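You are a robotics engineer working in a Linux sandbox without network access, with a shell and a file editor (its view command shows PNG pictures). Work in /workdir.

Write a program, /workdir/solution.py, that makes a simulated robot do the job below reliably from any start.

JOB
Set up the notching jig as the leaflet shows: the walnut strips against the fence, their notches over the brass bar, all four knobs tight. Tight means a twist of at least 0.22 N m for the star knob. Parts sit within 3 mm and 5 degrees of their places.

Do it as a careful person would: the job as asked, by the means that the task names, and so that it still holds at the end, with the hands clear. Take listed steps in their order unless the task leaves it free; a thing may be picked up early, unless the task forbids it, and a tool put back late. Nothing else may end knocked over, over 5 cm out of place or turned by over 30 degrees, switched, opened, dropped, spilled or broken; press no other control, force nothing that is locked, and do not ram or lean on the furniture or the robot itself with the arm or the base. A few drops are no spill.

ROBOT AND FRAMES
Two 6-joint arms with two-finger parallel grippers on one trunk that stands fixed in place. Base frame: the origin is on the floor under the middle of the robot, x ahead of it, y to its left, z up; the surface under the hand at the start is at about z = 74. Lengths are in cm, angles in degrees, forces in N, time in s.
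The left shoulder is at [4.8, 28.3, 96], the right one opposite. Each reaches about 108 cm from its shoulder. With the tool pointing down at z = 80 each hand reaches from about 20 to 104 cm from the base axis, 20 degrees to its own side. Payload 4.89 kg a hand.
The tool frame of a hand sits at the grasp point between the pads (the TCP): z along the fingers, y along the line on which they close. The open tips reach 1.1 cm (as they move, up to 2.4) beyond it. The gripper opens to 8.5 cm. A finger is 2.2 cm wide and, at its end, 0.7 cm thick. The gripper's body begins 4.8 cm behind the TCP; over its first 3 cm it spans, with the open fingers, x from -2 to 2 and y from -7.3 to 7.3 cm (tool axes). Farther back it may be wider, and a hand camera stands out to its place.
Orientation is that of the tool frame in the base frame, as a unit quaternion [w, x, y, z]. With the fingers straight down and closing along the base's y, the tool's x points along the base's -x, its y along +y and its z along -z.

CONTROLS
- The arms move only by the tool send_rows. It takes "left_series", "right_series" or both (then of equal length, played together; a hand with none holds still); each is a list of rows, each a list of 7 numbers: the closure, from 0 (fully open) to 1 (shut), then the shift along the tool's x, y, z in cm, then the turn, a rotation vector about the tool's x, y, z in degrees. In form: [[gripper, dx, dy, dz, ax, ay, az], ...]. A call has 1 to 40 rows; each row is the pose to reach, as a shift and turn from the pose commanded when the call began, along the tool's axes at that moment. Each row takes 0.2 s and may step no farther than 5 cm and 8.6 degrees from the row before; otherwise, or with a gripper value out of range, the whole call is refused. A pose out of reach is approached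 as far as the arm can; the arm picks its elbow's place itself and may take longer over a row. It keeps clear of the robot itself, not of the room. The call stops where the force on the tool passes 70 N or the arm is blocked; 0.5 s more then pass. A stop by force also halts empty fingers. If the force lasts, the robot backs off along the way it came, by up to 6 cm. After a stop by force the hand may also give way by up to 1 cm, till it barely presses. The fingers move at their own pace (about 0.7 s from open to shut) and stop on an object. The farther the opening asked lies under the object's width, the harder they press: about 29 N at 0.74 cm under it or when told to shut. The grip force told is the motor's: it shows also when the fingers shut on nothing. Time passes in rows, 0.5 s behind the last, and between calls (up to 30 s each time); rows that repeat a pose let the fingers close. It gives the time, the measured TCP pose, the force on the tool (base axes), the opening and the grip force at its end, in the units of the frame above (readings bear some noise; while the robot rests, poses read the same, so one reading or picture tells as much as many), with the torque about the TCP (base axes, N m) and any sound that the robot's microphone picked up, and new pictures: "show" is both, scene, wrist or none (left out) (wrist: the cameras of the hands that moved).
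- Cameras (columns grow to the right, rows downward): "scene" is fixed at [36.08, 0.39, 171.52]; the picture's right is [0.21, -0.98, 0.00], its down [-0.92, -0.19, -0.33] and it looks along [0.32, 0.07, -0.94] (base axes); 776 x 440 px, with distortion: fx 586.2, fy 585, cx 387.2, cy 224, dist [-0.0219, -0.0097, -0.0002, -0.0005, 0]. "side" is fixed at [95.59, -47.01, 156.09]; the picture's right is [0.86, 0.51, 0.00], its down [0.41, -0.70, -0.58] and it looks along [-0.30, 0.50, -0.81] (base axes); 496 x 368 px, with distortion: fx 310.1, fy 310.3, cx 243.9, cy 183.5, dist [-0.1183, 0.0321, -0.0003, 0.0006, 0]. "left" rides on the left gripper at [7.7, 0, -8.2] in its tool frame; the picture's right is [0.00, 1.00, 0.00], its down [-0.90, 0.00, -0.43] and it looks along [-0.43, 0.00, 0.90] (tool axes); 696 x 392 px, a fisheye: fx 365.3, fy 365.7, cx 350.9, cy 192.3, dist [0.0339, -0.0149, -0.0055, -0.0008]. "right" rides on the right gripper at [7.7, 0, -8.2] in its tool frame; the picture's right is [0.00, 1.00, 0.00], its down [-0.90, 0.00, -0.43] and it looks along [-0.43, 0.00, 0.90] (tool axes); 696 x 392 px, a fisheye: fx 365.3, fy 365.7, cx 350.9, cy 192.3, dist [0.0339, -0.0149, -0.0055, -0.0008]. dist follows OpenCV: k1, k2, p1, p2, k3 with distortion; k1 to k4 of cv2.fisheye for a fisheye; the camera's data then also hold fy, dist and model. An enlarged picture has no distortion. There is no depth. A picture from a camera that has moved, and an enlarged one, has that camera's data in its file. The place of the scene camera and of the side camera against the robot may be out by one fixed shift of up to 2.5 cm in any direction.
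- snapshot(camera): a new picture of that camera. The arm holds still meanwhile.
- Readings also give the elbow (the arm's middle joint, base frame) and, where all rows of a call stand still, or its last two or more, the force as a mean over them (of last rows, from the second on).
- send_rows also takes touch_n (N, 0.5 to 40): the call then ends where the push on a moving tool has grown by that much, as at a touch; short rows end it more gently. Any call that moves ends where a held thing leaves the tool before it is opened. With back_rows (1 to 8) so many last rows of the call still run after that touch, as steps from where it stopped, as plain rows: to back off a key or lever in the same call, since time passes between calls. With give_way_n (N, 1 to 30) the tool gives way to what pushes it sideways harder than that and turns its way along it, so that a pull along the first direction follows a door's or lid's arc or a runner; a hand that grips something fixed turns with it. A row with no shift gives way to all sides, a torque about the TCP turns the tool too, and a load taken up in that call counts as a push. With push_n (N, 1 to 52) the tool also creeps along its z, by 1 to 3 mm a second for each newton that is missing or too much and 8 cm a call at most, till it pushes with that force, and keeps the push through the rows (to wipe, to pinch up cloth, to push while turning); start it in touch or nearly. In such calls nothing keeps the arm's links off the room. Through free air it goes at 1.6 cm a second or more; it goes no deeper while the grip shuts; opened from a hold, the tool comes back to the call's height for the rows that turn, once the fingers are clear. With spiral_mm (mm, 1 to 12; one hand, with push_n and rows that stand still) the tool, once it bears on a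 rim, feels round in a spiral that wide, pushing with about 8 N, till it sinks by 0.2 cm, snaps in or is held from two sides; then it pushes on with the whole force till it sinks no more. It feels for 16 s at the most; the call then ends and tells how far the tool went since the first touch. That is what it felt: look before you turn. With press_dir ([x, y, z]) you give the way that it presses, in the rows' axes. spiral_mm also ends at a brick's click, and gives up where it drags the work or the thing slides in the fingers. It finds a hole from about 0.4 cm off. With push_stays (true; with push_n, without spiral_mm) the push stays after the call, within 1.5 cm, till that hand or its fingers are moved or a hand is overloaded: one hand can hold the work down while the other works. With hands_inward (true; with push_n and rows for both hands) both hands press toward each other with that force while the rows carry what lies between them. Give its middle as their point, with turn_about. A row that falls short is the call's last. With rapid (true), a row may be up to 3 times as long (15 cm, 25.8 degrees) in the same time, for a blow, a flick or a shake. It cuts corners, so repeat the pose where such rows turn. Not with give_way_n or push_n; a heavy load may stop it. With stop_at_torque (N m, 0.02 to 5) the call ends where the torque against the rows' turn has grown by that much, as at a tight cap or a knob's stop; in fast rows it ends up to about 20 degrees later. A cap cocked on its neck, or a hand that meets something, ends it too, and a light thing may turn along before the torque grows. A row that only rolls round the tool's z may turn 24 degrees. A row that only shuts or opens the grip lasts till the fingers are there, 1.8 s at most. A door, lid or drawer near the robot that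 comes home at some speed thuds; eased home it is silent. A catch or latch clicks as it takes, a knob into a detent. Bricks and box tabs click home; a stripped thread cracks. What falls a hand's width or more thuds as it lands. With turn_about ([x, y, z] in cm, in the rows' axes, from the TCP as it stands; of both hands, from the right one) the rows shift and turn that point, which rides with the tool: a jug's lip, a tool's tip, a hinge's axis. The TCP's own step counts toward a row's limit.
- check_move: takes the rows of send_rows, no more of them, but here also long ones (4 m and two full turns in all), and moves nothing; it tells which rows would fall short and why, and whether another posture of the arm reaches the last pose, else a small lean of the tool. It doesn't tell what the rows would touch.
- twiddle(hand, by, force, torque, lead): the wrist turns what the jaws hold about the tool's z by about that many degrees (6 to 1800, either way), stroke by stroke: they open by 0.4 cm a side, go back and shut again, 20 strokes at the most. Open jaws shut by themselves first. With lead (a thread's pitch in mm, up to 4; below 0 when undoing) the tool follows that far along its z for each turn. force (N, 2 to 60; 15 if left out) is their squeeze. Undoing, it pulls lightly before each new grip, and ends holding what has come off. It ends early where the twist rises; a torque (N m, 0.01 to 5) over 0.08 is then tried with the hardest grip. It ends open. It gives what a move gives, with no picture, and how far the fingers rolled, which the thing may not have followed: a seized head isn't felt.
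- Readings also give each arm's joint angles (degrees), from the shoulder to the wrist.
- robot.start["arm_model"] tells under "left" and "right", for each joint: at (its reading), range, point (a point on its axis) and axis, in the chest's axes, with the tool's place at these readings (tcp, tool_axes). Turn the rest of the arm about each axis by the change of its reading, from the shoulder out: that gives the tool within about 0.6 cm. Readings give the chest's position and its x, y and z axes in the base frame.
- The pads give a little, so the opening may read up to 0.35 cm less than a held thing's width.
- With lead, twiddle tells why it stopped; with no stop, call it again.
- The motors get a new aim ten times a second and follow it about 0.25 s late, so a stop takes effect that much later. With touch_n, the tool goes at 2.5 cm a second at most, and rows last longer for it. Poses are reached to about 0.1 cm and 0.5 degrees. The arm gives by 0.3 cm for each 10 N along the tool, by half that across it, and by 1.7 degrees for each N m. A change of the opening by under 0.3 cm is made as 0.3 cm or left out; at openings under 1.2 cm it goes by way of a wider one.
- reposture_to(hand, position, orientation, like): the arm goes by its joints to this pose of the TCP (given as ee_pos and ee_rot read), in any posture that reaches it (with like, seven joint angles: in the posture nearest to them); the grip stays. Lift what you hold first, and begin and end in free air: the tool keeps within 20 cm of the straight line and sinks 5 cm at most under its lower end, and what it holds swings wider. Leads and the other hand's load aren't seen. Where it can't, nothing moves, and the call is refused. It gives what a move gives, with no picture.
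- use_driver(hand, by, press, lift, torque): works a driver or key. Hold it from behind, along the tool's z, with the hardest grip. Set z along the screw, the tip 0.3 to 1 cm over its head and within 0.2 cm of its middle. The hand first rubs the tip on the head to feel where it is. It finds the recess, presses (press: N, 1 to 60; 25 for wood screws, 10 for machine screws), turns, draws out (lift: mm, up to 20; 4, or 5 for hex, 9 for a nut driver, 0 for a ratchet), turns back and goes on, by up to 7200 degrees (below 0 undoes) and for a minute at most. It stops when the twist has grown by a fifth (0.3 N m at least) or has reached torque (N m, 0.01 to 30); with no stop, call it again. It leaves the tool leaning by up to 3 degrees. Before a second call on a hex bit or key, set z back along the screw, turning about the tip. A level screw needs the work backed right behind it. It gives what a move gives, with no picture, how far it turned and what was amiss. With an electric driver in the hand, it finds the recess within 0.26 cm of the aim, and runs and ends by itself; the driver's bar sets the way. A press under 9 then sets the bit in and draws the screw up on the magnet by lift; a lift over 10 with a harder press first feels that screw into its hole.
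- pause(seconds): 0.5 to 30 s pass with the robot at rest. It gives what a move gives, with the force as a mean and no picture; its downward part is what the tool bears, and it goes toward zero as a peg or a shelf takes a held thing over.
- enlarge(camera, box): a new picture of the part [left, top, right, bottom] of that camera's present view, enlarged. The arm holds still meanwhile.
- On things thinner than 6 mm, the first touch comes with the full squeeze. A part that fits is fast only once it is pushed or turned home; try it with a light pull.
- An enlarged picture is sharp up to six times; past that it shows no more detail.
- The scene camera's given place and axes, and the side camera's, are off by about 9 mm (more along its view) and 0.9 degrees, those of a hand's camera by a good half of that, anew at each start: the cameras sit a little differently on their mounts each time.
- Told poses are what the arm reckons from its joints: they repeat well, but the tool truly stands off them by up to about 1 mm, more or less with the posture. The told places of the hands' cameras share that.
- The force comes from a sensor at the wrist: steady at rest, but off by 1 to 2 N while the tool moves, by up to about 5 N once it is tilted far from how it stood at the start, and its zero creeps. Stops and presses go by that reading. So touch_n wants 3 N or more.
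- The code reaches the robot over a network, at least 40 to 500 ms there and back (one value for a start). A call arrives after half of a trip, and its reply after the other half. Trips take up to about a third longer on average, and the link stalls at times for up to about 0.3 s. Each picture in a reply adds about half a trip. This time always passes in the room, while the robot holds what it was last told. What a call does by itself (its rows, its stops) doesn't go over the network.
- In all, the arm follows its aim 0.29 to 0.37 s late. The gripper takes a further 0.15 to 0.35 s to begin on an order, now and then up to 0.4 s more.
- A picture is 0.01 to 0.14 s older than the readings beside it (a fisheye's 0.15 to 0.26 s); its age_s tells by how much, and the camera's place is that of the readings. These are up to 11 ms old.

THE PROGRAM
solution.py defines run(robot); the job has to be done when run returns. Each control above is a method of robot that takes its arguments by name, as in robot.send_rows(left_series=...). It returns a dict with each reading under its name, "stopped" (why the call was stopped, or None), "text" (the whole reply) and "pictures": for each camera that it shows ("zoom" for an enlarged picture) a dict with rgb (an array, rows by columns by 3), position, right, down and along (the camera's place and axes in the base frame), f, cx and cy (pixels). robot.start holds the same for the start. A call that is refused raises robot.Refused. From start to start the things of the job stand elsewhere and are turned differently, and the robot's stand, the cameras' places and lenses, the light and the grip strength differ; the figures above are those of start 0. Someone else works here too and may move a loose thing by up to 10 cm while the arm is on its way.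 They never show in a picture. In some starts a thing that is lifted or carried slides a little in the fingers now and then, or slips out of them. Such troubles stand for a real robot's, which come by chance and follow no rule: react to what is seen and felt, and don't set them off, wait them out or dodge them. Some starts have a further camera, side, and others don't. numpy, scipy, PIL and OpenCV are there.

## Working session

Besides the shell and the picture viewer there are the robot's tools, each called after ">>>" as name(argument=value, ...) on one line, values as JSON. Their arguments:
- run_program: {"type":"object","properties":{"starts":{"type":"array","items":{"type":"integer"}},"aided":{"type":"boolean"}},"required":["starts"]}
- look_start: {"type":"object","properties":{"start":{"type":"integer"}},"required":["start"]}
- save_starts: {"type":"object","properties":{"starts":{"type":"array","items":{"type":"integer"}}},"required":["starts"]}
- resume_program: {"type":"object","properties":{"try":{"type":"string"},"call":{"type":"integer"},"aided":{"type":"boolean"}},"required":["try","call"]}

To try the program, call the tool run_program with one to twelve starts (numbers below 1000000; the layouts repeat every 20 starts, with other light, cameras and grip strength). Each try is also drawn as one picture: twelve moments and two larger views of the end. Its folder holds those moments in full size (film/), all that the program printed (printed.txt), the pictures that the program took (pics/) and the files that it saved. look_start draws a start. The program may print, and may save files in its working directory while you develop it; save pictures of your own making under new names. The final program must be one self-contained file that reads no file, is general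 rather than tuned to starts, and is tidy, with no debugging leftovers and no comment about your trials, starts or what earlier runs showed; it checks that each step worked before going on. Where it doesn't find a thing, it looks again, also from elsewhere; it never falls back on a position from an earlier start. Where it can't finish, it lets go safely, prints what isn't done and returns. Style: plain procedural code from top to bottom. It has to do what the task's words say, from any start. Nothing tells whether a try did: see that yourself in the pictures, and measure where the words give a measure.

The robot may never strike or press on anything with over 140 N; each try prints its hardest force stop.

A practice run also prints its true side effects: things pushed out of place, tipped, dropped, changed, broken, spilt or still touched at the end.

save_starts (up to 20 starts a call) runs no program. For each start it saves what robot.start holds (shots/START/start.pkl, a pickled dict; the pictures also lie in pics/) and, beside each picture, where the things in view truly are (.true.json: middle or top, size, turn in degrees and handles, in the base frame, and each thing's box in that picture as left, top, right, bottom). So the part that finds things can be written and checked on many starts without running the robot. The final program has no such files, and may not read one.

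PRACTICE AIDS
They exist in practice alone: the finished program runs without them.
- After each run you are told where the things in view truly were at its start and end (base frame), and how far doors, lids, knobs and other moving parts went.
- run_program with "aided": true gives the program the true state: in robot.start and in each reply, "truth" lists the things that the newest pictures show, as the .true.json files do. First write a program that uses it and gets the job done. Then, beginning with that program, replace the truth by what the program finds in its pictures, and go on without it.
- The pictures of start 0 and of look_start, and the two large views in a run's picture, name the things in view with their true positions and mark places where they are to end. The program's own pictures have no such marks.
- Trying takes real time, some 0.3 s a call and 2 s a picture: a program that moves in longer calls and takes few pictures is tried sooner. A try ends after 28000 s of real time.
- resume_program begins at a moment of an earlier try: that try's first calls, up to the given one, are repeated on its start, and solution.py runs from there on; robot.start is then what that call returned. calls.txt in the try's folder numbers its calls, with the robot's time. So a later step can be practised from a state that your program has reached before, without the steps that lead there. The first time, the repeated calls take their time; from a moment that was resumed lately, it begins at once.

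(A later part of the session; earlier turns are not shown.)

```bash
cd /workdir; cat src/c_find.py
```

```text
# ---------------------------------------------------------------- searching pictures

CELL = {"board": 0.3, "fence": 0.2, "bar": 0.1, "strip": 0.12, "arm": 0.15, "knob": 0.12}


def shows_placed(view, points, kind, grown):
    """Which points lie, for the camera, in line with a part of this kind that is already placed."""
    return behind(view, 2 * points - camera_pose(view)[0], blocks_like([kind], grown))


def plan_view(view, middle, size, cell, kind=None):
    """A level square round the middle as seen from straight above: its points, their shades, and which of them
    may show a loose part of this kind."""
    steps = np.arange(-size, size, cell)
    points = middle + np.stack(np.meshgrid(steps, steps, [0.0], indexing="ij"), -1)[:, :, 0]
    pixels = project(view, points)
    colours = cv2.remap(view["smooth"], pixels.astype(np.float32), None, cv2.INTER_LINEAR,
                        borderMode=cv2.BORDER_REPLICATE)
    seen = in_picture(view, pixels) & ~hidden(view, points) & ~shows_placed(view, points, kind, 0.25)
    return points, np.log(colours + 15), seen


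def edge_maps(shades, seen):
    """For edges that run in each of 18 directions: how clearly one passes through each cell."""
    gx, gy = np.gradient(cv2.GaussianBlur(shades, (0, 0), 0.7), axis=(0, 1))
    xx, xy, yy = ((a * b).sum(-1) for a, b in ((gx, gx), (gx, gy), (gy, gy)))
    strength = np.sqrt(xx + yy) + 1e-6
    clear = seen * np.minimum(strength / 0.08, 1) * (strength / cv2.dilate(strength, np.ones((5, 5)))) ** 0.7
    return [(clear * ((xx * s * s - 2 * xy * s * c + yy * c * c) / strength ** 2) ** 6).astype(np.float32)
            for c, s in ((np.cos(angle), np.sin(angle)) for angle in np.radians(np.arange(0, 180, 10)))]


def ramp(values, low, high):
    return np.clip((values - low) / (high - low), 0, 1)


def material(kind, shades):
    """How much each colour looks like the stuff that this kind of thing is made of."""
    red, green, blue = np.moveaxis(shades, -1, 0)
    if kind == "board":
        return np.ones_like(red)
    if kind == "knob":
        tint = np.maximum(np.abs(2 * green - red - blue - 0.05) / 0.12, np.abs(red - blue - 0.07) / 0.25)
        return ramp(tint, 1.7, 0.7) * ramp(np.exp(green), 160, 125)
    if kind == "strip":
        return ramp(red - green, 0.02, 0.08) * ramp(red + blue - 2 * green, -0.14, -0.06)
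    warm = ramp(red - green, -0.08, -0.02)
    if kind == "bar":
        yellow, glaring = ramp(green - blue, 0.42, 0.58), ramp(np.exp(green), 205, 235)
        return warm * (0.4 + 0.6 * np.maximum(yellow, glaring))
    walnut = ramp(red + blue - 2 * green, -0.09, -0.03) * ramp(np.exp(green), 150, 110)
    return warm * (1 - walnut)


def spine_of(kind):
    """Points along the part's middle; for the knob, round its hole."""
    if kind == "knob":
        return round_points(0, 0, -0.7, 1.1, 16, 0)[0]
    low, high = np.array(BOXES[kind][0])
    return np.linspace(0.95 * low, 0.95 * high, 16) * (1, 0, 0) + (0, 0, (low[2] + high[2]) / 2)


def search(kind, view, middle, size, count=6, rest=np.eye(3)):
    """The poses that agree best with the picture, with their scores. The part is turned as the rest says,
    and the lowest point of its shape is at the middle's height."""
    shape = SHAPES[kind] @ rest.T
    samples = shape[shape[:, 2:, 2].max(1) > 0.8]
    samples = samples[np.linspace(0, len(samples) - 1, min(70, len(samples))).astype(int)]
    centre = (samples[:, 0].min(0) + samples[:, 0].max(0)) / 2
    centre[2] = np.median(samples[:, 0, 2])
    samples[:, 0] -= centre
    spine = spine_of(kind) @ rest.T - centre
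    lengthwise = np.abs(samples[:, 1, 0]) > 0.7
    side = np.where(lengthwise, samples[:, 0, 1], samples[:, 0, 0]) > 0
    groups = [(samples[(lengthwise == long) & (side == which)], 0.3 if long else 0.2)
              for long in (True, False) for which in (True, False)]
    radius, cell = np.linalg.norm(samples[:, 0], axis=1).max(), CELL[kind]
    margin = int(radius / cell) + 2
    top = middle + (centre[2] - shape[:, 0, 2].min()) * UP
    points, shades, seen = plan_view(view, top, size + margin * cell, cell, kind)
    maps, stuff, inner = edge_maps(shades, seen), material(kind, shades), len(points) - 2 * margin

    def shifted(cells, offset):
        i, j = np.round(offset[:2] / cell).astype(int) + margin
        return cells[i:i + inner, j:j + inner]

    best, yaws = np.zeros((2, inner, inner), np.float32)
    for yaw in np.arange(0, SYMMETRY[kind], min(5, np.degrees(1.5 * cell / radius))):
        score = sum(shifted(stuff, point) for point in spine @ turn_z(yaw).T) / len(spine)
        for group, weight in groups:
            score *= (sum(shifted(maps[round(np.degrees(np.arctan2(way[1], way[0])) / 10) % 18], point)
                          for point, way in group[:, :2] @ turn_z(yaw).T) / len(group)) ** weight
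        yaws[score > best] = yaw
        best = np.maximum(best, score)
    found = []
    for _ in range(count):
        i, j = np.unravel_index(np.argmax(best), best.shape)
        found.append((float(best[i, j]), chain(level(points[i + margin, j + margin], yaws[i, j]), (-centre, rest))))
        reach = 0.5 * radius * turn_z(yaws[i, j])[1::-1, 0] / cell
        cv2.line(best, np.int32((j, i) - reach), np.int32((j, i) + reach), 0, int(2.4 / cell))
    return found


def dark_spots(view, middle, size, count=6):
    """Where the picture shows a patch as big as a knob that is greyer or darker than its surroundings,
    as (score, point)."""
    cell = CELL["knob"]
    points, shades, seen = plan_view(view, middle, size + 3, cell, "knob")
    darker = cv2.medianBlur(np.uint8(40 * shades[..., 1]), int(4 / cell) * 2 + 1) / 40 - shades[..., 1]
    stuff = seen * material("knob", shades) * np.clip(0.7 + darker, 0.7, 1)
    reach = cell * np.hypot(*np.mgrid[-26:27, -26:27])
    best, found = 0, []
    for contrast in (ramp(darker, -0.3, -0.1), ramp(darker, 0.05, 0.2)):
        body, round_it = (cv2.filter2D(np.float32(stuff * contrast), -1, part / part.sum())
                          for part in (reach < 1.5, abs(reach - 2.7) < 0.4))
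        best = np.maximum(best, body * (1 - round_it) ** 2)
    for _ in range(count):
        i, j = np.unravel_index(np.argmax(best), best.shape)
        found.append((float(best[i, j]), points[i, j]))
        cv2.circle(best, (int(j), int(i)), int(2.6 / cell), 0, -1)
    return found


def looks_like(kind, views, pose, blocks=()):
    """How much of the part, were it at this pose, shows the right stuff in the pictures (0 to 1).
    What lies in front of a placed part of its kind tells nothing."""
    low, high = np.array(BOXES[kind][0]) + np.array([[0.15], [-0.15]])
    points = place_points(pose, spine_of(kind) if kind == "knob" else grid_in(low, high, (12, 2, 4)))
    if kind == "bar":
        points = points[points[:, 2] > points[:, 2].max() - 0.15] + 0.15 * UP
    colours = np.vstack([colours_at(view, points[~shows_placed(view, points, kind, 0.1)], blocks) for view in views])
    return material(kind, np.log(colours + 15)).mean() if len(colours) else 0.0


# ---------------------------------------------------------------- finding the board

LYING = (0.5, 0.5, 0.01, 0.02, 0.02, 2)
BOARD_COLOUR = np.array([1.14, 1.0, 0.745])


def board_in(view, middle, size):
    """The board in a picture whose camera is only roughly placed, or None."""
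    guesses = [(position, rotation @ turn_z(yaw)) for _, (position, rotation) in search("board", view, middle, size, 4)
               for yaw in (0, 180)]
    (position, rotation), share = best_fit("board", guesses, [view], (2, 2, 2, 0.5, 0.5, 3), 0.93,
                                           reaches=(0.9, 0.7, 0.5, 0.3, 0.2, 0.15))
    print("board_in", np.round(share, 2))  #dev
    return level((*position[:2], middle[2]), heading(rotation)) if share > 0.88 else None


def find_board():
    """Finds the board roughly: in the first pictures, else by looking over the table with a hand."""
    middle = np.array([68.0, 0.0, S["table"] + BOARD_HEIGHT])
    for camera, picture in S["robot"].start["pictures"].items():
        S["board"] = board_in(make_view(camera, picture), middle, 30)
        if S["board"]:
            return
    park("left")
    for spot in middle + np.array([(0, 0, 0), (-8, -20, 0), (-8, 20, 0), (-20, 0, 0)]):
        move("right", viewpoint("right", spot, 42, 0, 5), rest=2)
        S["board"] = board_in(snapshot("right"), spot, 25)
        if S["board"]:
            return
    raise Failed("the board is nowhere to be seen")


def balance_colours(hand, views):
    """Takes the colour cast out of the hand's camera, going by the board in the view where it glares least."""
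    points = place_points(S["board"], [(x, y, 0) for x in range(-7, 8) for y in range(-14, 15)])
    colour = min((np.median(colours_at(view, points), axis=0) for view in views), key=sum)
    S["gain"][hand] = S["gain"][hand] * BOARD_COLOUR * colour[1] / colour


def views_of_board(hand):
    """Pictures of the board from several sides and heights."""
    views = []
    for aside, yaw, pitch, distance in ((0, 0, 15, 34), (12, 0, -5, 22), (0, 0, -20, 24), (0, 50, 10, 26),
                                        (0, 100, -5, 21), (-12, 0, -5, 22), (0, -100, -5, 21), (0, -50, 10, 26)):
        point = on_board(0, aside * SIDE[hand], 0)[0]
        move(hand, viewpoint(hand, point, distance, yaw * SIDE[hand], pitch), rest=2)
        views.append(close_up(hand, point, 20))
        if len(views) == 1:
            S["board"] = board_in(views[0], point, 14) or S["board"]
    return views


def calibrate(hand):
    """Learns from pictures of the board how the camera sits on this hand; gives where this hand sees the board."""
    def model(numbers):
        return (S["board"][0] + numbers[:3], turn_z(numbers[3]) @ S["board"][1]), numbers[4:]

    park(OTHER[hand])
    for _ in range(3):
        views = views_of_board(hand)
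        terms = np.vstack([np.hstack([view["tool"][1], np.eye(3)]) for view in views])
        offsets = np.concatenate([view["told"][0] - view["tool"][0] for view in views])
        mount, drift = np.split(np.linalg.lstsq(terms, offsets, rcond=None)[0], 2)
        S["mount"][hand], S["camera shift"][hand] = (mount, S["mount"][hand][1]), -drift
        numbers, share = fit_numbers("board", views, model, (1, 1, 1, 2, 1, 1, 1, 1, 1, 1),
                                     (1.2, 1.0, 0.7, 0.4, 0.25, 0.12, 0.08, 0.05))
        if share > 0.8:
            S["board"], S["correction"][hand] = model(numbers)
            balance_colours(hand, views)
            report("calibrated", "board", S["board"], share, views[0], extra=S["gain"][hand])  #dev
            return S["board"][0]
        S["correction"][hand] = np.zeros(6)
    raise Failed("the %s camera does not make out the board" % hand)


def leaflet_in(view):
    """Where behind the board the picture shows the white rim of the leaflet's face: the middle of its lower edge.
    None if it shows none."""
    rim = [[(inward, y, 0) for inward in (0.7, -0.7)] for y in range(-20, 21, 2)]
    rim += [[turn(0, LEAFLET_SLOPE, 0) @ (0, side * (21 - inward), z) for inward in (0.7, -0.7)]
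            for z in range(1, 20, 2) for side in (1, -1)]
    places = place_points(S["board"], grid_in((9, -20, -BOARD_HEIGHT), (27, 24, -BOARD_HEIGHT), (37, 45, 1)))
    white, options = view["smooth"].min(2), []
    for yaw in heading(S["board"][1]) + np.arange(-24, 25, 2):
        pixels = project(view, places[:, None] + np.reshape(rim, (-1, 3)) @ turn_z(yaw).T).astype(np.float32)
        shades = cv2.remap(white, pixels, None, cv2.INTER_LINEAR, borderMode=cv2.BORDER_REPLICATE)
        scores = np.clip(shades[:, ::2] - shades[:, 1::2], 0, 60).mean(1)
        options.append((scores.max(), level(places[scores.argmax()], yaw)))
    score, leaflet = max(options, key=lambda option: option[0])
    print('leaflet score', score, leaflet[0], heading(leaflet[1]))  #dev
    return leaflet if score > 25 else None


def find_leaflet():
    for hand in HANDS:
        park(OTHER[hand])
        move(hand, viewpoint(hand, on_board(14, 4 * SIDE[hand], 0)[0], 42, heading(S["board"][1]), 15), rest=2)
        leaflet = leaflet_in(snapshot(hand))
        if leaflet:
            S["leaflet"] = leaflet
            return


def get_bearings():
    """Finds the board and the leaflet, and makes both hands and their cameras agree on where they are."""
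    find_board()
    difference = -calibrate("right") + calibrate("left")
    if np.linalg.norm(difference) < 0.25:
        S["shift"]["right"] = S["shift"]["right"] + difference
        S["camera shift"]["right"] = S["camera shift"]["right"] + difference
    S["table"] = S["board"][0][2] - BOARD_HEIGHT
    find_leaflet()


def set_board(board):
    change = chain(board, inverse(S["board"]))
    S["placed"] = [(kind, chain(change, pose)) for kind, pose in S["placed"]]
    S["board"] = board


def look_at_board(hand, load=()):
    """Measures the board from above; gives the picture. The load is what the hand holds: (kind, pose in the hand)."""
    for distance in (31, 42, 36):
        middle = S["board"][0]
        travel(hand, viewpoint(hand, middle, distance, 0, 0, 9), middle[2] + 11, rest=2)
        view = close_up(hand, middle, 20) if distance == 31 else snapshot(hand)
        if load:
            view["blocks"] += blocks_of(load[0], chain(tool(hand), load[1]), 0.4)
        before, best = S["board"], (S["board"], 0.0)
        for guess in [before] + [pose for _, pose in search("board", view, middle, 14, 3)]:
            set_board(guess)
            best = max(best, fit("board", guess, [view], LYING, blocks=placed_blocks()), key=lambda result: result[1])
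            if best[1] > 0.85:
                break
        set_board(best[0] if best[1] > 0.7 else before)
        report("board", "board", best[0], best[1], view, before, placed_blocks())  #dev
        if best[1] > 0.7:
            return view
    raise Failed("the board is not to be made out")


# ---------------------------------------------------------------- finding loose parts

# How a part may rest, as (roll about its length, slope toward +x): the right way up, and fallen over.
STANDING = {"fence": [(0, 0)], "bar": [(0, 0)], "strip": [(0, 0)], "arm": [(0, 14), (0, 0)], "knob": [(0, 0)]}
FALLEN = {"fence": [(90, 0)], "bar": [(90, 0), (30, 0), (-30, 0)], "strip": [(90, 0), (28, 0), (-28, 0), (180, 0)],
          "arm": [(90, 0), (-90, 0), (180, 0)], "knob": [(54, 0), (90, 0), (135, 0), (180, 0)]}
# How high above the table it may rest: on it, in a holder, on a holder or on other parts; and on the board or the jig.
SUPPORTS = {False: (0, 0.65, 1.15, 2.0, 2.65), True: (0, 2.0, 2.65, 4.0, 5.2)}
LEAST_SCORE = {"fence": 0.45, "bar": 0.28, "strip": 0.17, "arm": 0.42, "knob": 0.45}
LEAST_FIT = {"fence": 0.6, "bar": 0.5, "strip": 0.58, "arm": 0.62, "knob": 0.42}
RADIUS = {"fence": 17.0, "bar": 5.0, "strip": 13.0, "arm": 7.0, "knob": 3.5}
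# Where to look, in the board's frame: first round it, then farther out and on it.
NEAR_SPOTS = [(0, 26), (-20, 26), (-16, 0), (-12, -26), (10, -28)]
FAR_SPOTS = [(8, 30), (-10, 38), (-24, 14), (0, 0), (-24, -14), (-20, -38), (0, -38), (18, -32)]


def overview(hand, spot):
    travel(hand, viewpoint(hand, spot, 32, 0, 10 if spot[0] < 80 else 0, 5), S["table"] + 13, opening=FULL_GAP, rest=2)
    return snapshot(hand)


def rest_turn(roll, slope):
    return turn(0, slope, 0) @ turn(roll, 0, 0)


def may_lie_at(point):
    """Whether what shows here may be a loose part to be had: not a drawing in the leaflet, a thing on the next
    bench, or out of all reach."""
    distance = np.hypot(point[0] - ARM_BASE[0], abs(point[1]) - ARM_BASE[1])
    return abs(from_board(point)[1]) < 50 and distance < 103 and not by_leaflet(point)


def candidates(kind, view, spot, size, rests):
    """Likely poses of loose parts of this kind, best first, as (score, pose)."""
    floors = [np.append(spot[:2], S["table"] + height) for height in ((2.0, 4.0) if over_board(spot) else (0.35,))]
    if kind == "knob":
        found = [(score, level(point + 0.75 * UP)) for score, point in dark_spots(view, floors[0] + UP, size)]
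    else:
        found = [result for rest in rests for floor in floors
                 for result in search(kind, view, floor, size, 6, rest_turn(*rest))]
    return [(score, pose) for score, pose in sorted(found, key=lambda result: -result[0])
            if score > LEAST_SCORE[kind] and may_lie_at(middle_of(kind, pose))]


def survey(spots, rests):
    """Looks over the table and notes where parts seem to lie; rests tells for each kind how they may."""
    for x, y in spots:
        spot = on_board(x, y, 0)[0]
        view = overview(hand_for(spot), spot)
        for kind in rests:
            S["seen"][kind] += [(score, middle_of(kind, pose))
                                for score, pose in candidates(kind, view, spot + (3, 0, 0), 19, rests[kind])]
    for kind in rests:
        distinct = []
        for score, point in sorted(S["seen"][kind], key=lambda sighting: -sighting[0]):
            if all(np.linalg.norm((point - other)[:2]) > 2.5 for _, other in distinct):
                distinct.append((score, point))
        S["seen"][kind] = distinct[:6]
        print("seen", kind, [(round(a, 2), b[:2].round().tolist()) for a, b in S["seen"][kind]])  #dev


def resting_poses(kind, pose, view):
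    """The ways in which a part may rest so that it shows in the view about as at this pose."""
    eye, middle = camera_pose(view)[0], middle_of(kind, pose)
    rotations = [pose[1], turn_z(180) @ pose[1]] if kind in ("strip", "arm") else [pose[1]]
    if 10 < abs(roll_of(pose)) < 45:
        rotations.append(turn_z(heading(pose[1])))
    if kind == "knob":
        rotations = [turn_z(yaw) @ rest_turn(*rest) for rest in STANDING[kind] + FALLEN[kind]
                     for yaw in (range(0, 360, 30) if rest[0] % 180 else (0, 20, 40))]
    poses = []
    for support in SUPPORTS[bool(over_board(middle, 3))]:
        for rotation in rotations:
            inner = middle_of(kind, (np.zeros(3), rotation))
            height = S["table"] + support + inner[2] - bottom_of(kind, (np.zeros(3), rotation))
            poses.append((eye + (middle - eye) * (height - eye[2]) / (middle[2] - eye[2]) - inner, rotation))
    return poses


def is_free(kind, pose):
    """Whether a part at this pose is neither in the table, nor in the board, nor in a part that is placed."""
    points = place_points(pose, SHAPES[kind][:, 0])
    floor = S["table"] + over_board(points, -0.5) * (BOARD_HEIGHT - SLOT_DEPTH * (kind == "bar"))
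    in_others = inside(place_points(pose, spine_of(kind)), blocks_like(BOXES, -0.1))
    return np.all(points[:, 2] > floor - 0.45) and in_others.mean() < 0.15


# Ways to fit a loose part, as (spread, reaches): sliding it on its support, letting it tip as well, and finely.
SLIDING = (0.5, 0.5, 0.01, 0.3, 0.3, 5), (0.5, 0.3, 0.15)
TIPPING = (0.5, 0.5, 1.0, 8, 8, 5), (1.0, 0.8, 0.6, 0.4, 0.3, 0.15)
FINELY = (0.3, 0.3, 0.1, 1, 1, 3), (0.15, 0.1, 0.08, 0.05)


def fit_resting(kind, pose, views, way=FINELY):
    """As fit, for a loose part: its foot may be hidden in a holder, and it must show the right stuff."""
    holder = (level((0, 0, bottom_of(kind, pose))), np.array([-200, -200, -5]), np.array([200, 200, 0.55]))
    sunk = kind in ("bar", "strip") and lean(pose[1]) < 12 and holder[0][0][2] > S["table"] + 0.3
    blocks = placed_blocks() + [holder] * bool(sunk)
    pose, share = fit(kind, pose, views, *way, blocks)
    return pose, share * looks_like(kind, views, pose, blocks) * is_free(kind, pose)


def neighbours(kind, pose):
    """Poses that are easily mistaken for this one."""
    along, middle = pose[1][:, 0], middle_of(kind, pose)
    shifts = [x * along for x in (-1.4, -0.7, 0.7, 1.4)]
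    shifts += [y * np.cross(UP, along) + z * UP for y in (-1.2, -0.6, 0, 0.6, 1.2) for z in (-0.6, 0, 0.6)]
    rolls = {sign * roll for roll, _ in STANDING[kind] + FALLEN[kind] for sign in (1, -1)}
    turns = [turn(roll - roll_of(pose), 0, 0) for roll in sorted(rolls)]
    turns += [turn(slope * np.cross(UP, along) @ pose[1]) for slope in (-14, -7, 7, 14)]
    if kind == "knob":
        turns = [turn(25, 0, 0), turn(-25, 0, 0), turn(0, 25, 0), turn(0, -25, 0), turn_z(30)]
    return ([(pose[0] + shift, pose[1]) for shift in shifts]
            + [(middle - middle_of(kind, (np.zeros(3), pose[1] @ each)), pose[1] @ each) for each in turns])


def troubles_at(kind, pose, radius, tilt=180):
    """How often a part that lay here, or a little way along its length, could not be picked up.
    Only those count that leant as this one does, give or take the tilt."""
    points = [middle_of(kind, other) for other in S["awkward"][kind] if abs(lean(other[1]) - lean(pose[1])) < tilt]
    offsets, along = np.reshape(points, (-1, 3)) - middle_of(kind, pose), pose[1][:, 0]
    offsets -= 0.75 * np.outer(offsets @ along, along)
    return np.sum(np.linalg.norm(offsets[:, :2], axis=1) < radius)


def best_rest(kind, guesses, views):
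    """The pose that fits the pictures best, from any of the guesses or near the best of them, and how well it does."""
    def merit(result):
        pose, share = result
        if troubles_at(kind, pose, 0.5, 15):
            share = min(share, 0.6 + 0.1 * share)
        return share - 0.06 * (abs(roll_of(pose)) > 10)

    best = guesses[0], 0.0
    for _ in range(3):
        rough = sorted((fit_resting(kind, guess, views, SLIDING) for guess in guesses), key=merit)
        if best[1] < 0.8:
            rough += [fit_resting(kind, pose, views, TIPPING) for pose, _ in rough[-12:]]
        best = max([best] + [fit_resting(kind, pose, views) for pose, _ in sorted(rough, key=merit)[-6:]], key=merit)
        guesses = neighbours(kind, best[0])
    return best


def side_views(hand, kind, point):
    """Close pictures of a part at this point, from two sides."""
    views = []
    for yaw in away_from_leaflet(point) + np.array([-50, 50]):
        goal = viewpoint(hand, point, 16 + 0.7 * RADIUS[kind], yaw, 0, 5)
        venture(hand, goal, opening=4.7 if kind == "knob" else FULL_GAP)
        views.append(close_up(hand, point, RADIUS[kind] + 1))
    return views


def examine(hand, kind, guesses, view):
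    """Looks at a place from two more sides; gives (hand, the part's pose, the pictures), or None if none is there."""
    views = [view] + side_views(hand, kind, middle_of(kind, guesses[0]))
    pose, share = best_rest(kind, guesses, views)
    report("look", kind, pose, share, views[-1], extra=(looks_like(kind, views, pose), roll_of(pose)))  #dev
    return (hand, pose, views) if share > LEAST_FIT[kind] else None


def places_to_look(kind):
    """Where such parts were seen; then where a new look round the table shows some."""
    for spots in ([], NEAR_SPOTS, FAR_SPOTS):
        survey(spots, {kind: STANDING[kind] + FALLEN[kind]})
        while S["seen"][kind]:
            yield S["seen"][kind].pop(0)[1]


def appeal(kind, score, pose, spot):
    """Parts that have fallen on the board come first; then those that stand, are near it and gave no trouble."""
    point = middle_of(kind, pose)
    bonus = 0.4 * (over_board(spot) and over_board(point, 2)) + 0.1 * (pose[1][2, 2] > 0.95)
    return min(score, 0.6) + bonus - 0.005 * np.linalg.norm(point - S["board"][0]) - 0.2 * troubles_at(kind, pose, 1)


def locate(kind, wanted):
    """Finds a loose part of this kind; gives the hand that is over it, its pose and the pictures of it.
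    On the board it looks with the wanted hand, if there is one."""
    rejected = []
    for spot in places_to_look(kind):
        hand = hand_for(spot, wanted if over_board(spot) else None)
        for _ in range(3):
            view = overview(hand, spot)
            options = candidates(kind, view, spot, 17 if over_board(spot) else 13, STANDING[kind] + FALLEN[kind])
            poses = [pose for _, pose in sorted(options, key=lambda option: -appeal(kind, *option, spot))
                     if all(np.linalg.norm((middle_of(kind, pose) - other)[:2]) > 1 for other in rejected)]
            if not poses:
                break
            point = middle_of(kind, poses[0])
            alike = [pose for pose in poses if np.linalg.norm((middle_of(kind, pose) - point)[:2]) < 2][:8]
            found = examine(hand, kind, [rest for pose in alike for rest in resting_poses(kind, pose, view)], view)
            if found:
                S["seen"][kind] = [(score, other) for score, other in [(0.5, spot)] + S["seen"][kind]
                                   if np.linalg.norm((other - middle_of(kind, found[1]))[:2]) > 2
                                   and not over_board(other)]
                return found
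            rejected.append(point)
    raise Failed("no loose %s is to be seen" % kind)
```

```bash
cd /workdir; cat src/d_pick.py
```

```text
# ---------------------------------------------------------------- picking up

# Width and height of each part where it is gripped, and how far the fingers reach down its sides.
SECTION = {"fence": (4.2, 3.2), "bar": (0.6, 1.7), "strip": (0.7, 2.0), "arm": (2.4, 1.2), "knob": (3.5, 2.4)}
GRIP_DEPTH = {"fence": 2.5, "bar": 0.72, "strip": 1.15, "arm": 1.15, "knob": 1.4}
# Where along a part it may be gripped; and where if it is to be passed on: the other hand takes one of the first two.
GRIP_OFFSETS = {"fence": (0, -2.5, 2.5), "bar": (0, -1.4, 1.4), "strip": (-4,), "arm": (0, -1.3, 1.3), "knob": (0,)}
PASS_OFFSETS = {"fence": (2.5, -2.5), "bar": (1.8, -1.8), "strip": (2.5, -2.5, 7.5, -7.5), "arm": (3.0, -0.8)}
KNOB_TIPS = 3.9
SLACK = 1.2
# The board's front edge stays free, and serves as a level place to set things down on.
CLEAR_SPOT = (-5.6, 0, 0)


def quarter_turns(kind, pose):
    """By how many quarter turns the part has fallen over."""
    return int(pose[1][2, 2] < 0.9) if kind == "knob" else int(np.round(roll_of(pose) / 90))


def section(kind, quarters):
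    if kind == "knob" and quarters:
        return KNOB_TIPS, KNOB_TIPS
    return SECTION[kind][::-1] if quarters % 2 else SECTION[kind]


def top_face(kind, pose, quarters):
    """The frame of the face that is on top after so many quarter turns of the part."""
    middle = chain(pose, (-SECTION[kind][1] / 2 * UP, turn(-90 * quarters, 0, 0)))
    return chain(middle, level(section(kind, quarters)[1] / 2 * UP))


def grip_pose(kind, pose, offset=0.0, quarters=0, yaw=0.0):
    width, height = section(kind, quarters)
    above = tip_depth(width) - min(GRIP_DEPTH[kind], height + 0.2)
    return chain(top_face(kind, pose, quarters), (np.array([offset, 0, above]), turn_z(yaw) @ FINGERS_DOWN))


def backed_off(grip, distance):
    return grip[0] - distance * grip[1][:, 2], grip[1]


def squared(kind, pose):
    """The pose that a part which leans sideways comes to as the fingers shut on it."""
    quarters = quarter_turns(kind, pose)
    foot = place_points(top_face(kind, pose, quarters), -section(kind, quarters)[1] * UP)
    back = turn((90 * quarters - roll_of(pose)) * pose[1][:, 0])
    return foot + back @ (pose[0] - foot), back @ pose[1]


def standing_grips(kind, pose):
    for yaw in range(0, 360, SYMMETRY[kind]):
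        named = squared(kind, (pose[0], pose[1] @ turn_z(yaw)))
        for offset in GRIP_OFFSETS[kind]:
            yield named, grip_pose(kind, named, offset)


def passing_grips(hand, kind, pose):
    """Grips on a fallen part that leave its top, or else a side, turned toward the other hand."""
    named = squared(kind, pose)
    for offset in PASS_OFFSETS[kind][:1 if kind == "arm" else None]:
        for yaw in (0, 180):
            grip = grip_pose(kind, named, offset, quarter_turns(kind, pose), yaw)
            if SIDE[hand] * named[1][:, 2] @ grip[1][:, 1] < 0.5:
                yield named, grip


def tilting_grips(pose):
    """Grips on the tips of a fallen knob from which tilting the hand, camera upward, brings its top up."""
    axis, tips = pose[1][:, 2], middle_of("knob", pose)
    tips[2] = max(tips[2] - 0.8, bottom_of("knob", pose) + 0.45)
    toward_foot = np.degrees(np.arctan2(-axis[1], -axis[0]))
    for yaw in [toward_foot] if axis[2] > -0.95 else heading(pose[1]) + np.arange(30, 360, 60):
        yield pose, backed_off((tips, pointing_down(yaw, -15)), tip_depth(KNOB_TIPS))


def clutter(view, points, itself):
    """What share of the points shows something else than the bare table, the board or the part itself.
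    Those that do not show count half."""
    around = plan_view(view, points.mean(0), 8, 0.4)[1]
    bare = np.percentile(around[..., 0] - around[..., 1], 15)
    doubtful = points[~over_board(points, 0) & ~behind(view, points, itself)]
    shades = np.log(colours_at(view, doubtful, placed_blocks()) + 15)
    taken = ramp(shades[:, 0] - shades[:, 1] - bare, 0.05, 0.12)
    return (taken.sum() + 0.5 * (len(doubtful) - len(taken))) / len(points)


def crowding(view, grip, opening, itself):
    """How little room the open fingers have at this grip, going by the picture and by what is known of the jig."""
    room = [(x, side * (opening / 2 + y), tip_depth(opening) - 0.5) for x in np.linspace(-1.4, 1.4, 7)
            for y in np.linspace(0, 1.5, 5) for side in (1, -1)]
    fingers = np.vstack([grid_in(low, high, (6, 4, 10)) for _, low, high in finger_blocks(grip, opening)[1:]])
    return clutter(view, place_points(grip, room), itself) + 2 * in_jig(place_points(grip, fingers)).any()


def grips(hand, kind, pose, view, opening):
    """The ways to grip the part, the easiest first, as (the tool's pose, the part's pose in the hand).
    The hand leans where it cannot get at the part otherwise."""
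    if not quarter_turns(kind, pose):
        ways = standing_grips(kind, pose)
    else:
        ways = tilting_grips(pose) if kind == "knob" else passing_grips(hand, kind, pose)
    middle, options = wrist_middle(hand, pose[0]), []
    for named, grip in ways:
        held = chain(inverse(grip), named)
        swing = wrap(heading(grip[1]) - middle)
        straight = grip[0], turn_z(np.clip(swing, -171, 171) - swing) @ grip[1]
        grip = swung_clear(hand, straight, backed_off(straight, 0.4 - tip_depth(opening))[0], opening)
        if grip:
            change = chain(inverse(grip), straight)
            awry = abs(swing - away_from_leaflet(pose[0]))
            cost = abs(held[0][0]) / 25 + awry / 1000 + (awry > 100) + np.abs(turn_vector(change[1])) @ (3, 1, 0) / 20
            cost += crowding(view, grip, opening, blocks_of(kind, pose, 0.1))
            options.append((cost, grip, chain(change, held)))
    return [option[1:] for option in sorted(options, key=lambda option: option[0])]


def holds(hand, width):
    return abs(gap(hand) - width) < 0.1 * width + 0.2


def way_out(kind, pose, view, ways, opening):
    """The level shift that takes a hemmed-in part along a free path to where one of the ways to grip it has room.
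    None if there is no such path, as for a part that stands in its holder."""
    middle, bottom = middle_of(kind, pose), bottom_of(kind, pose)
    aboard = over_board(middle, 0)
    if not aboard and kind != "knob" and bottom > S["table"] + 0.35 and lean(pose[1]) < 12:
        return None
    foot = place_points(pose, SHAPES[kind][:, 0]) * (1, 1, 0) + (bottom + 0.4) * UP
    itself, along, options = blocks_of(kind, pose, 0.3), unit(pose[1][:, 0] * (1, 1, 0)), []
    for shift in [distance * turn_z(yaw) @ along for distance in (3, 5, 8) for yaw in range(0, 360, 30)]:
        path = [foot + share * shift for share in np.linspace(0, 1, 9)]
        if max(in_jig(stage).sum() for stage in path) > in_jig(foot).sum() or over_board(middle + shift, -1) != aboard:
            continue
        blocked = max(clutter(view, stage, itself) for stage in path)
        room = min((crowding(view, (grip[0] + shift, grip[1]), opening, itself) for grip, _ in ways), default=0)
        if blocked < 0.5:
            options.append((2 * blocked + room + 0.03 * shift[0], shift))
    return min(options, key=lambda option: option[0])[1] if options else None


def drag(hand, kind, pose, shift):
    """Sets the shut fingers on top of the part, toward its leading end, and draws it along."""
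    along, half = pose[1][:, 0], max(0, BOXES[kind][0][1][0] - 2)
    top = middle_of(kind, pose) + np.clip(shift @ along, -half, half) * along
    top[2] = place_points(pose, SHAPES[kind][:, 0])[:, 2].max()
    touching = swung_clear(hand, backed_off((top, pointing_down(heading(tool(hand)[1]))), tip_depth(0)), top, 0)
    if not touching:
        return
    if venture(hand, raised(touching, 3), opening=0) and move(hand, raised(touching, -2), step=0.4, touch_n=3):
        press(hand, 4)
        nudge(hand, shift, step=0.4, touch_n=7)
        S["last seen"] = S["last seen"] + shift
    nudge(hand, 5 * UP)


def take(hand, kind, pose, views):
    """Shuts the fingers on the part; gives its pose in the hand."""
    width, height = section(kind, quarter_turns(kind, pose))
    skew = 0 if kind == "knob" else abs(wrap(roll_of(pose), 90))
    opening = width + SLACK + 2 * height * np.sin(np.radians(skew))
    ways = grips(hand, kind, pose, views[0], opening)
    for grip, held in ways[:3]:
        above = backed_off(grip, GRIP_DEPTH[kind] + 3)
        if not venture(hand, raised(above, max(0, S["table"] + 11 - above[0][2])), above, opening=opening):
            continue
        view = close_up(hand, middle_of(kind, pose) if RADIUS[kind] < 10 else grip[0], RADIUS[kind] + 1)
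        share = fit_resting(kind, pose, [view])[1]
        report("still", kind, pose, share, view)  #dev
        if share < 0.25 and not behind(view, middle_of(kind, pose), placed_blocks()):
            raise Failed("the %s is no longer where it was seen" % kind)
        if feel_way(hand, grip, min(0.8, GRIP_DEPTH[kind] - 0.25, height - 0.05), step=0.4, touch_n=4):
            break
        move(hand, above)
    else:
        shift = way_out(kind, pose, views[0], ways, opening)
        if shift is not None:
            drag(hand, kind, pose, shift)
        raise Failed("there is no room for the fingers round the %s" % kind)
    if np.linalg.norm(grip[0] - tool(hand)[0]) > 0.2:
        move(hand, backed_off(tool(hand), 0.1))
    set_fingers(hand, 0)
    if not holds(hand, width):
        raise Failed("the fingers missed the %s" % kind)
    S["held"] = hand, tool(hand)
    return held[0] + (grip[0] - tool(hand)[0]) @ grip[1][:, 2] * UP, held[1]


def lift(hand, kind, distance):
    """Draws the part up; lets go of it if it hangs on to something heavier."""
    nudge(hand, 0.35 * UP, rest=1)
    start = tool(hand)
    if move(hand, raised(start, distance), step=0.5, touch_n=6):
        move(hand, raised(start, -0.3), step=0.3, touch_n=15)
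        S["held"] = None
        raise Failed("the %s does not come free" % kind)


def let_go(hand, slack=SLACK):
    set_fingers(hand, min(FULL_GAP, gap(hand) + slack))
    if S["held"] and S["held"][0] == hand:
        S["held"] = None
    clear = backed_off(tool(hand), 4)
    move(hand, clear, raised(clear, max(0, S["table"] + 12 - clear[0][2])), step=2)


def put_down():
    """Sets the held part down at the place that was noted for it, and lets go."""
    hand, place = S["held"]
    travel(hand, raised(place, 1.2), S["table"] + 13, step=2.5)
    move(hand, raised(place, -0.5), step=0.3, touch_n=4)
    let_go(hand)


def free_hands():
    """Puts down what is still held, opens the fingers and lifts both hands clear."""
    if S["held"] and gap(S["held"][0]) < 0.3:
        S["last seen"], S["held"] = np.append(tool(S["held"][0])[0][:2], S["table"] + 1), None
    for hand in HANDS:
        if tool(hand)[0][2] < S["table"] + 16 and not (S["held"] and S["held"][0] == hand):
            let_go(hand)
            park(hand)
    if S["held"]:
        put_down()


# ---------------------------------------------------------------- setting a fallen part upright

def note_place(hand, kind, held, rotation):
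    """Notes the tool's pose, turned like this, at which the held part rests on the board's front edge."""
    part = chain((np.zeros(3), rotation), held)
    middle = middle_of(kind, part)
    S["last seen"] = on_board(*CLEAR_SPOT)[0]
    S["held"] = hand, (S["last seen"] - (middle[0], middle[1], bottom_of(kind, part)), rotation)


def pass_over(giver, kind, held):
    """Passes the part to the other hand, which takes it a quarter turn nearer to upright."""
    taker = OTHER[giver]
    leaning = {hand: turn(-45 * SIDE[hand], 0, 0) @ FINGERS_DOWN for hand in HANDS}
    middle = middle_of(kind, chain((np.zeros(3), leaning[giver]), held))
    travel(giver, (on_board(-13, 0, 8)[0] - middle, leaning[giver]), S["table"] + 13, step=2.5, rest=2)
    part = chain(tool(giver), held)
    offset = PASS_OFFSETS[kind][int(chain(inverse(part), tool(giver))[0][0] > 0)]
    quarters, grip = max(((quarters, grip_pose(kind, part, offset, quarters, yaw))
                          for quarters in range(4) for yaw in (0, 180)),
                         key=lambda option: np.sum(option[1][1] * leaning[taker]))
    width = section(kind, quarters)[0]
    travel(taker, backed_off(grip, 7), S["table"] + 16, opening=width + 2 * SLACK)
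    if move(taker, grip, step=0.5, touch_n=5) and np.linalg.norm(tool(taker)[0] - grip[0]) > 0.4:
        raise Failed("the %s hand does not get round the %s" % (taker, kind))
    set_fingers(taker, 0)
    if not holds(taker, width):
        raise Failed("the %s hand missed the %s" % (taker, kind))
    note_place(taker, kind, chain(inverse(grip), part), pointing_down(heading(S["board"][1]) - 90 * SIDE[taker]))
    let_go(giver)
    park(giver)


def pick_up(kind, spot, found):
    """Lifts the part that was found, or else any such part, with a hand that reaches its spot; gives the hand and
    the part's pose in it. One that has fallen over, or is not to be had like that, is first set upright near by."""
    able = [hand for hand in HANDS if overreach(hand, (on_board(*spot)[0] + 5 * UP, FINGERS_DOWN)) < 0] or HANDS
    for _ in range(5):
        hand, pose, views = found or locate(kind, able[0] if len(able) == 1 else None)
        S["last seen"] = middle_of(kind, pose)
        S["awkward"][kind].append(pose)
        held = take(hand, kind, pose, views)
        lift(hand, kind, 1.7)
        S["awkward"][kind].pop()
        if not quarter_turns(kind, pose) and lean(held[1]) < 2 and hand in able:
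            return hand, held
        if not quarter_turns(kind, pose):
            alongside = wrap(heading(S["board"][1]) + 90 - heading(pose[1]), min(SYMMETRY[kind], 180))
            note_place(hand, kind, held, turn_z(alongside) @ tool(hand)[1])
        elif kind == "knob":
            tilt = min(np.degrees(np.arccos(max(pose[1][2, 2], -1))), 70)
            note_place(hand, kind, held, pointing_down(-168 * SIDE[hand], tilt - 15))
        else:
            pass_over(hand, kind, held)
        put_down()
        S["seen"][kind].insert(0, (1.0, S["last seen"]))
        found = None
    raise Failed("the %s does not stay upright" % kind)
```

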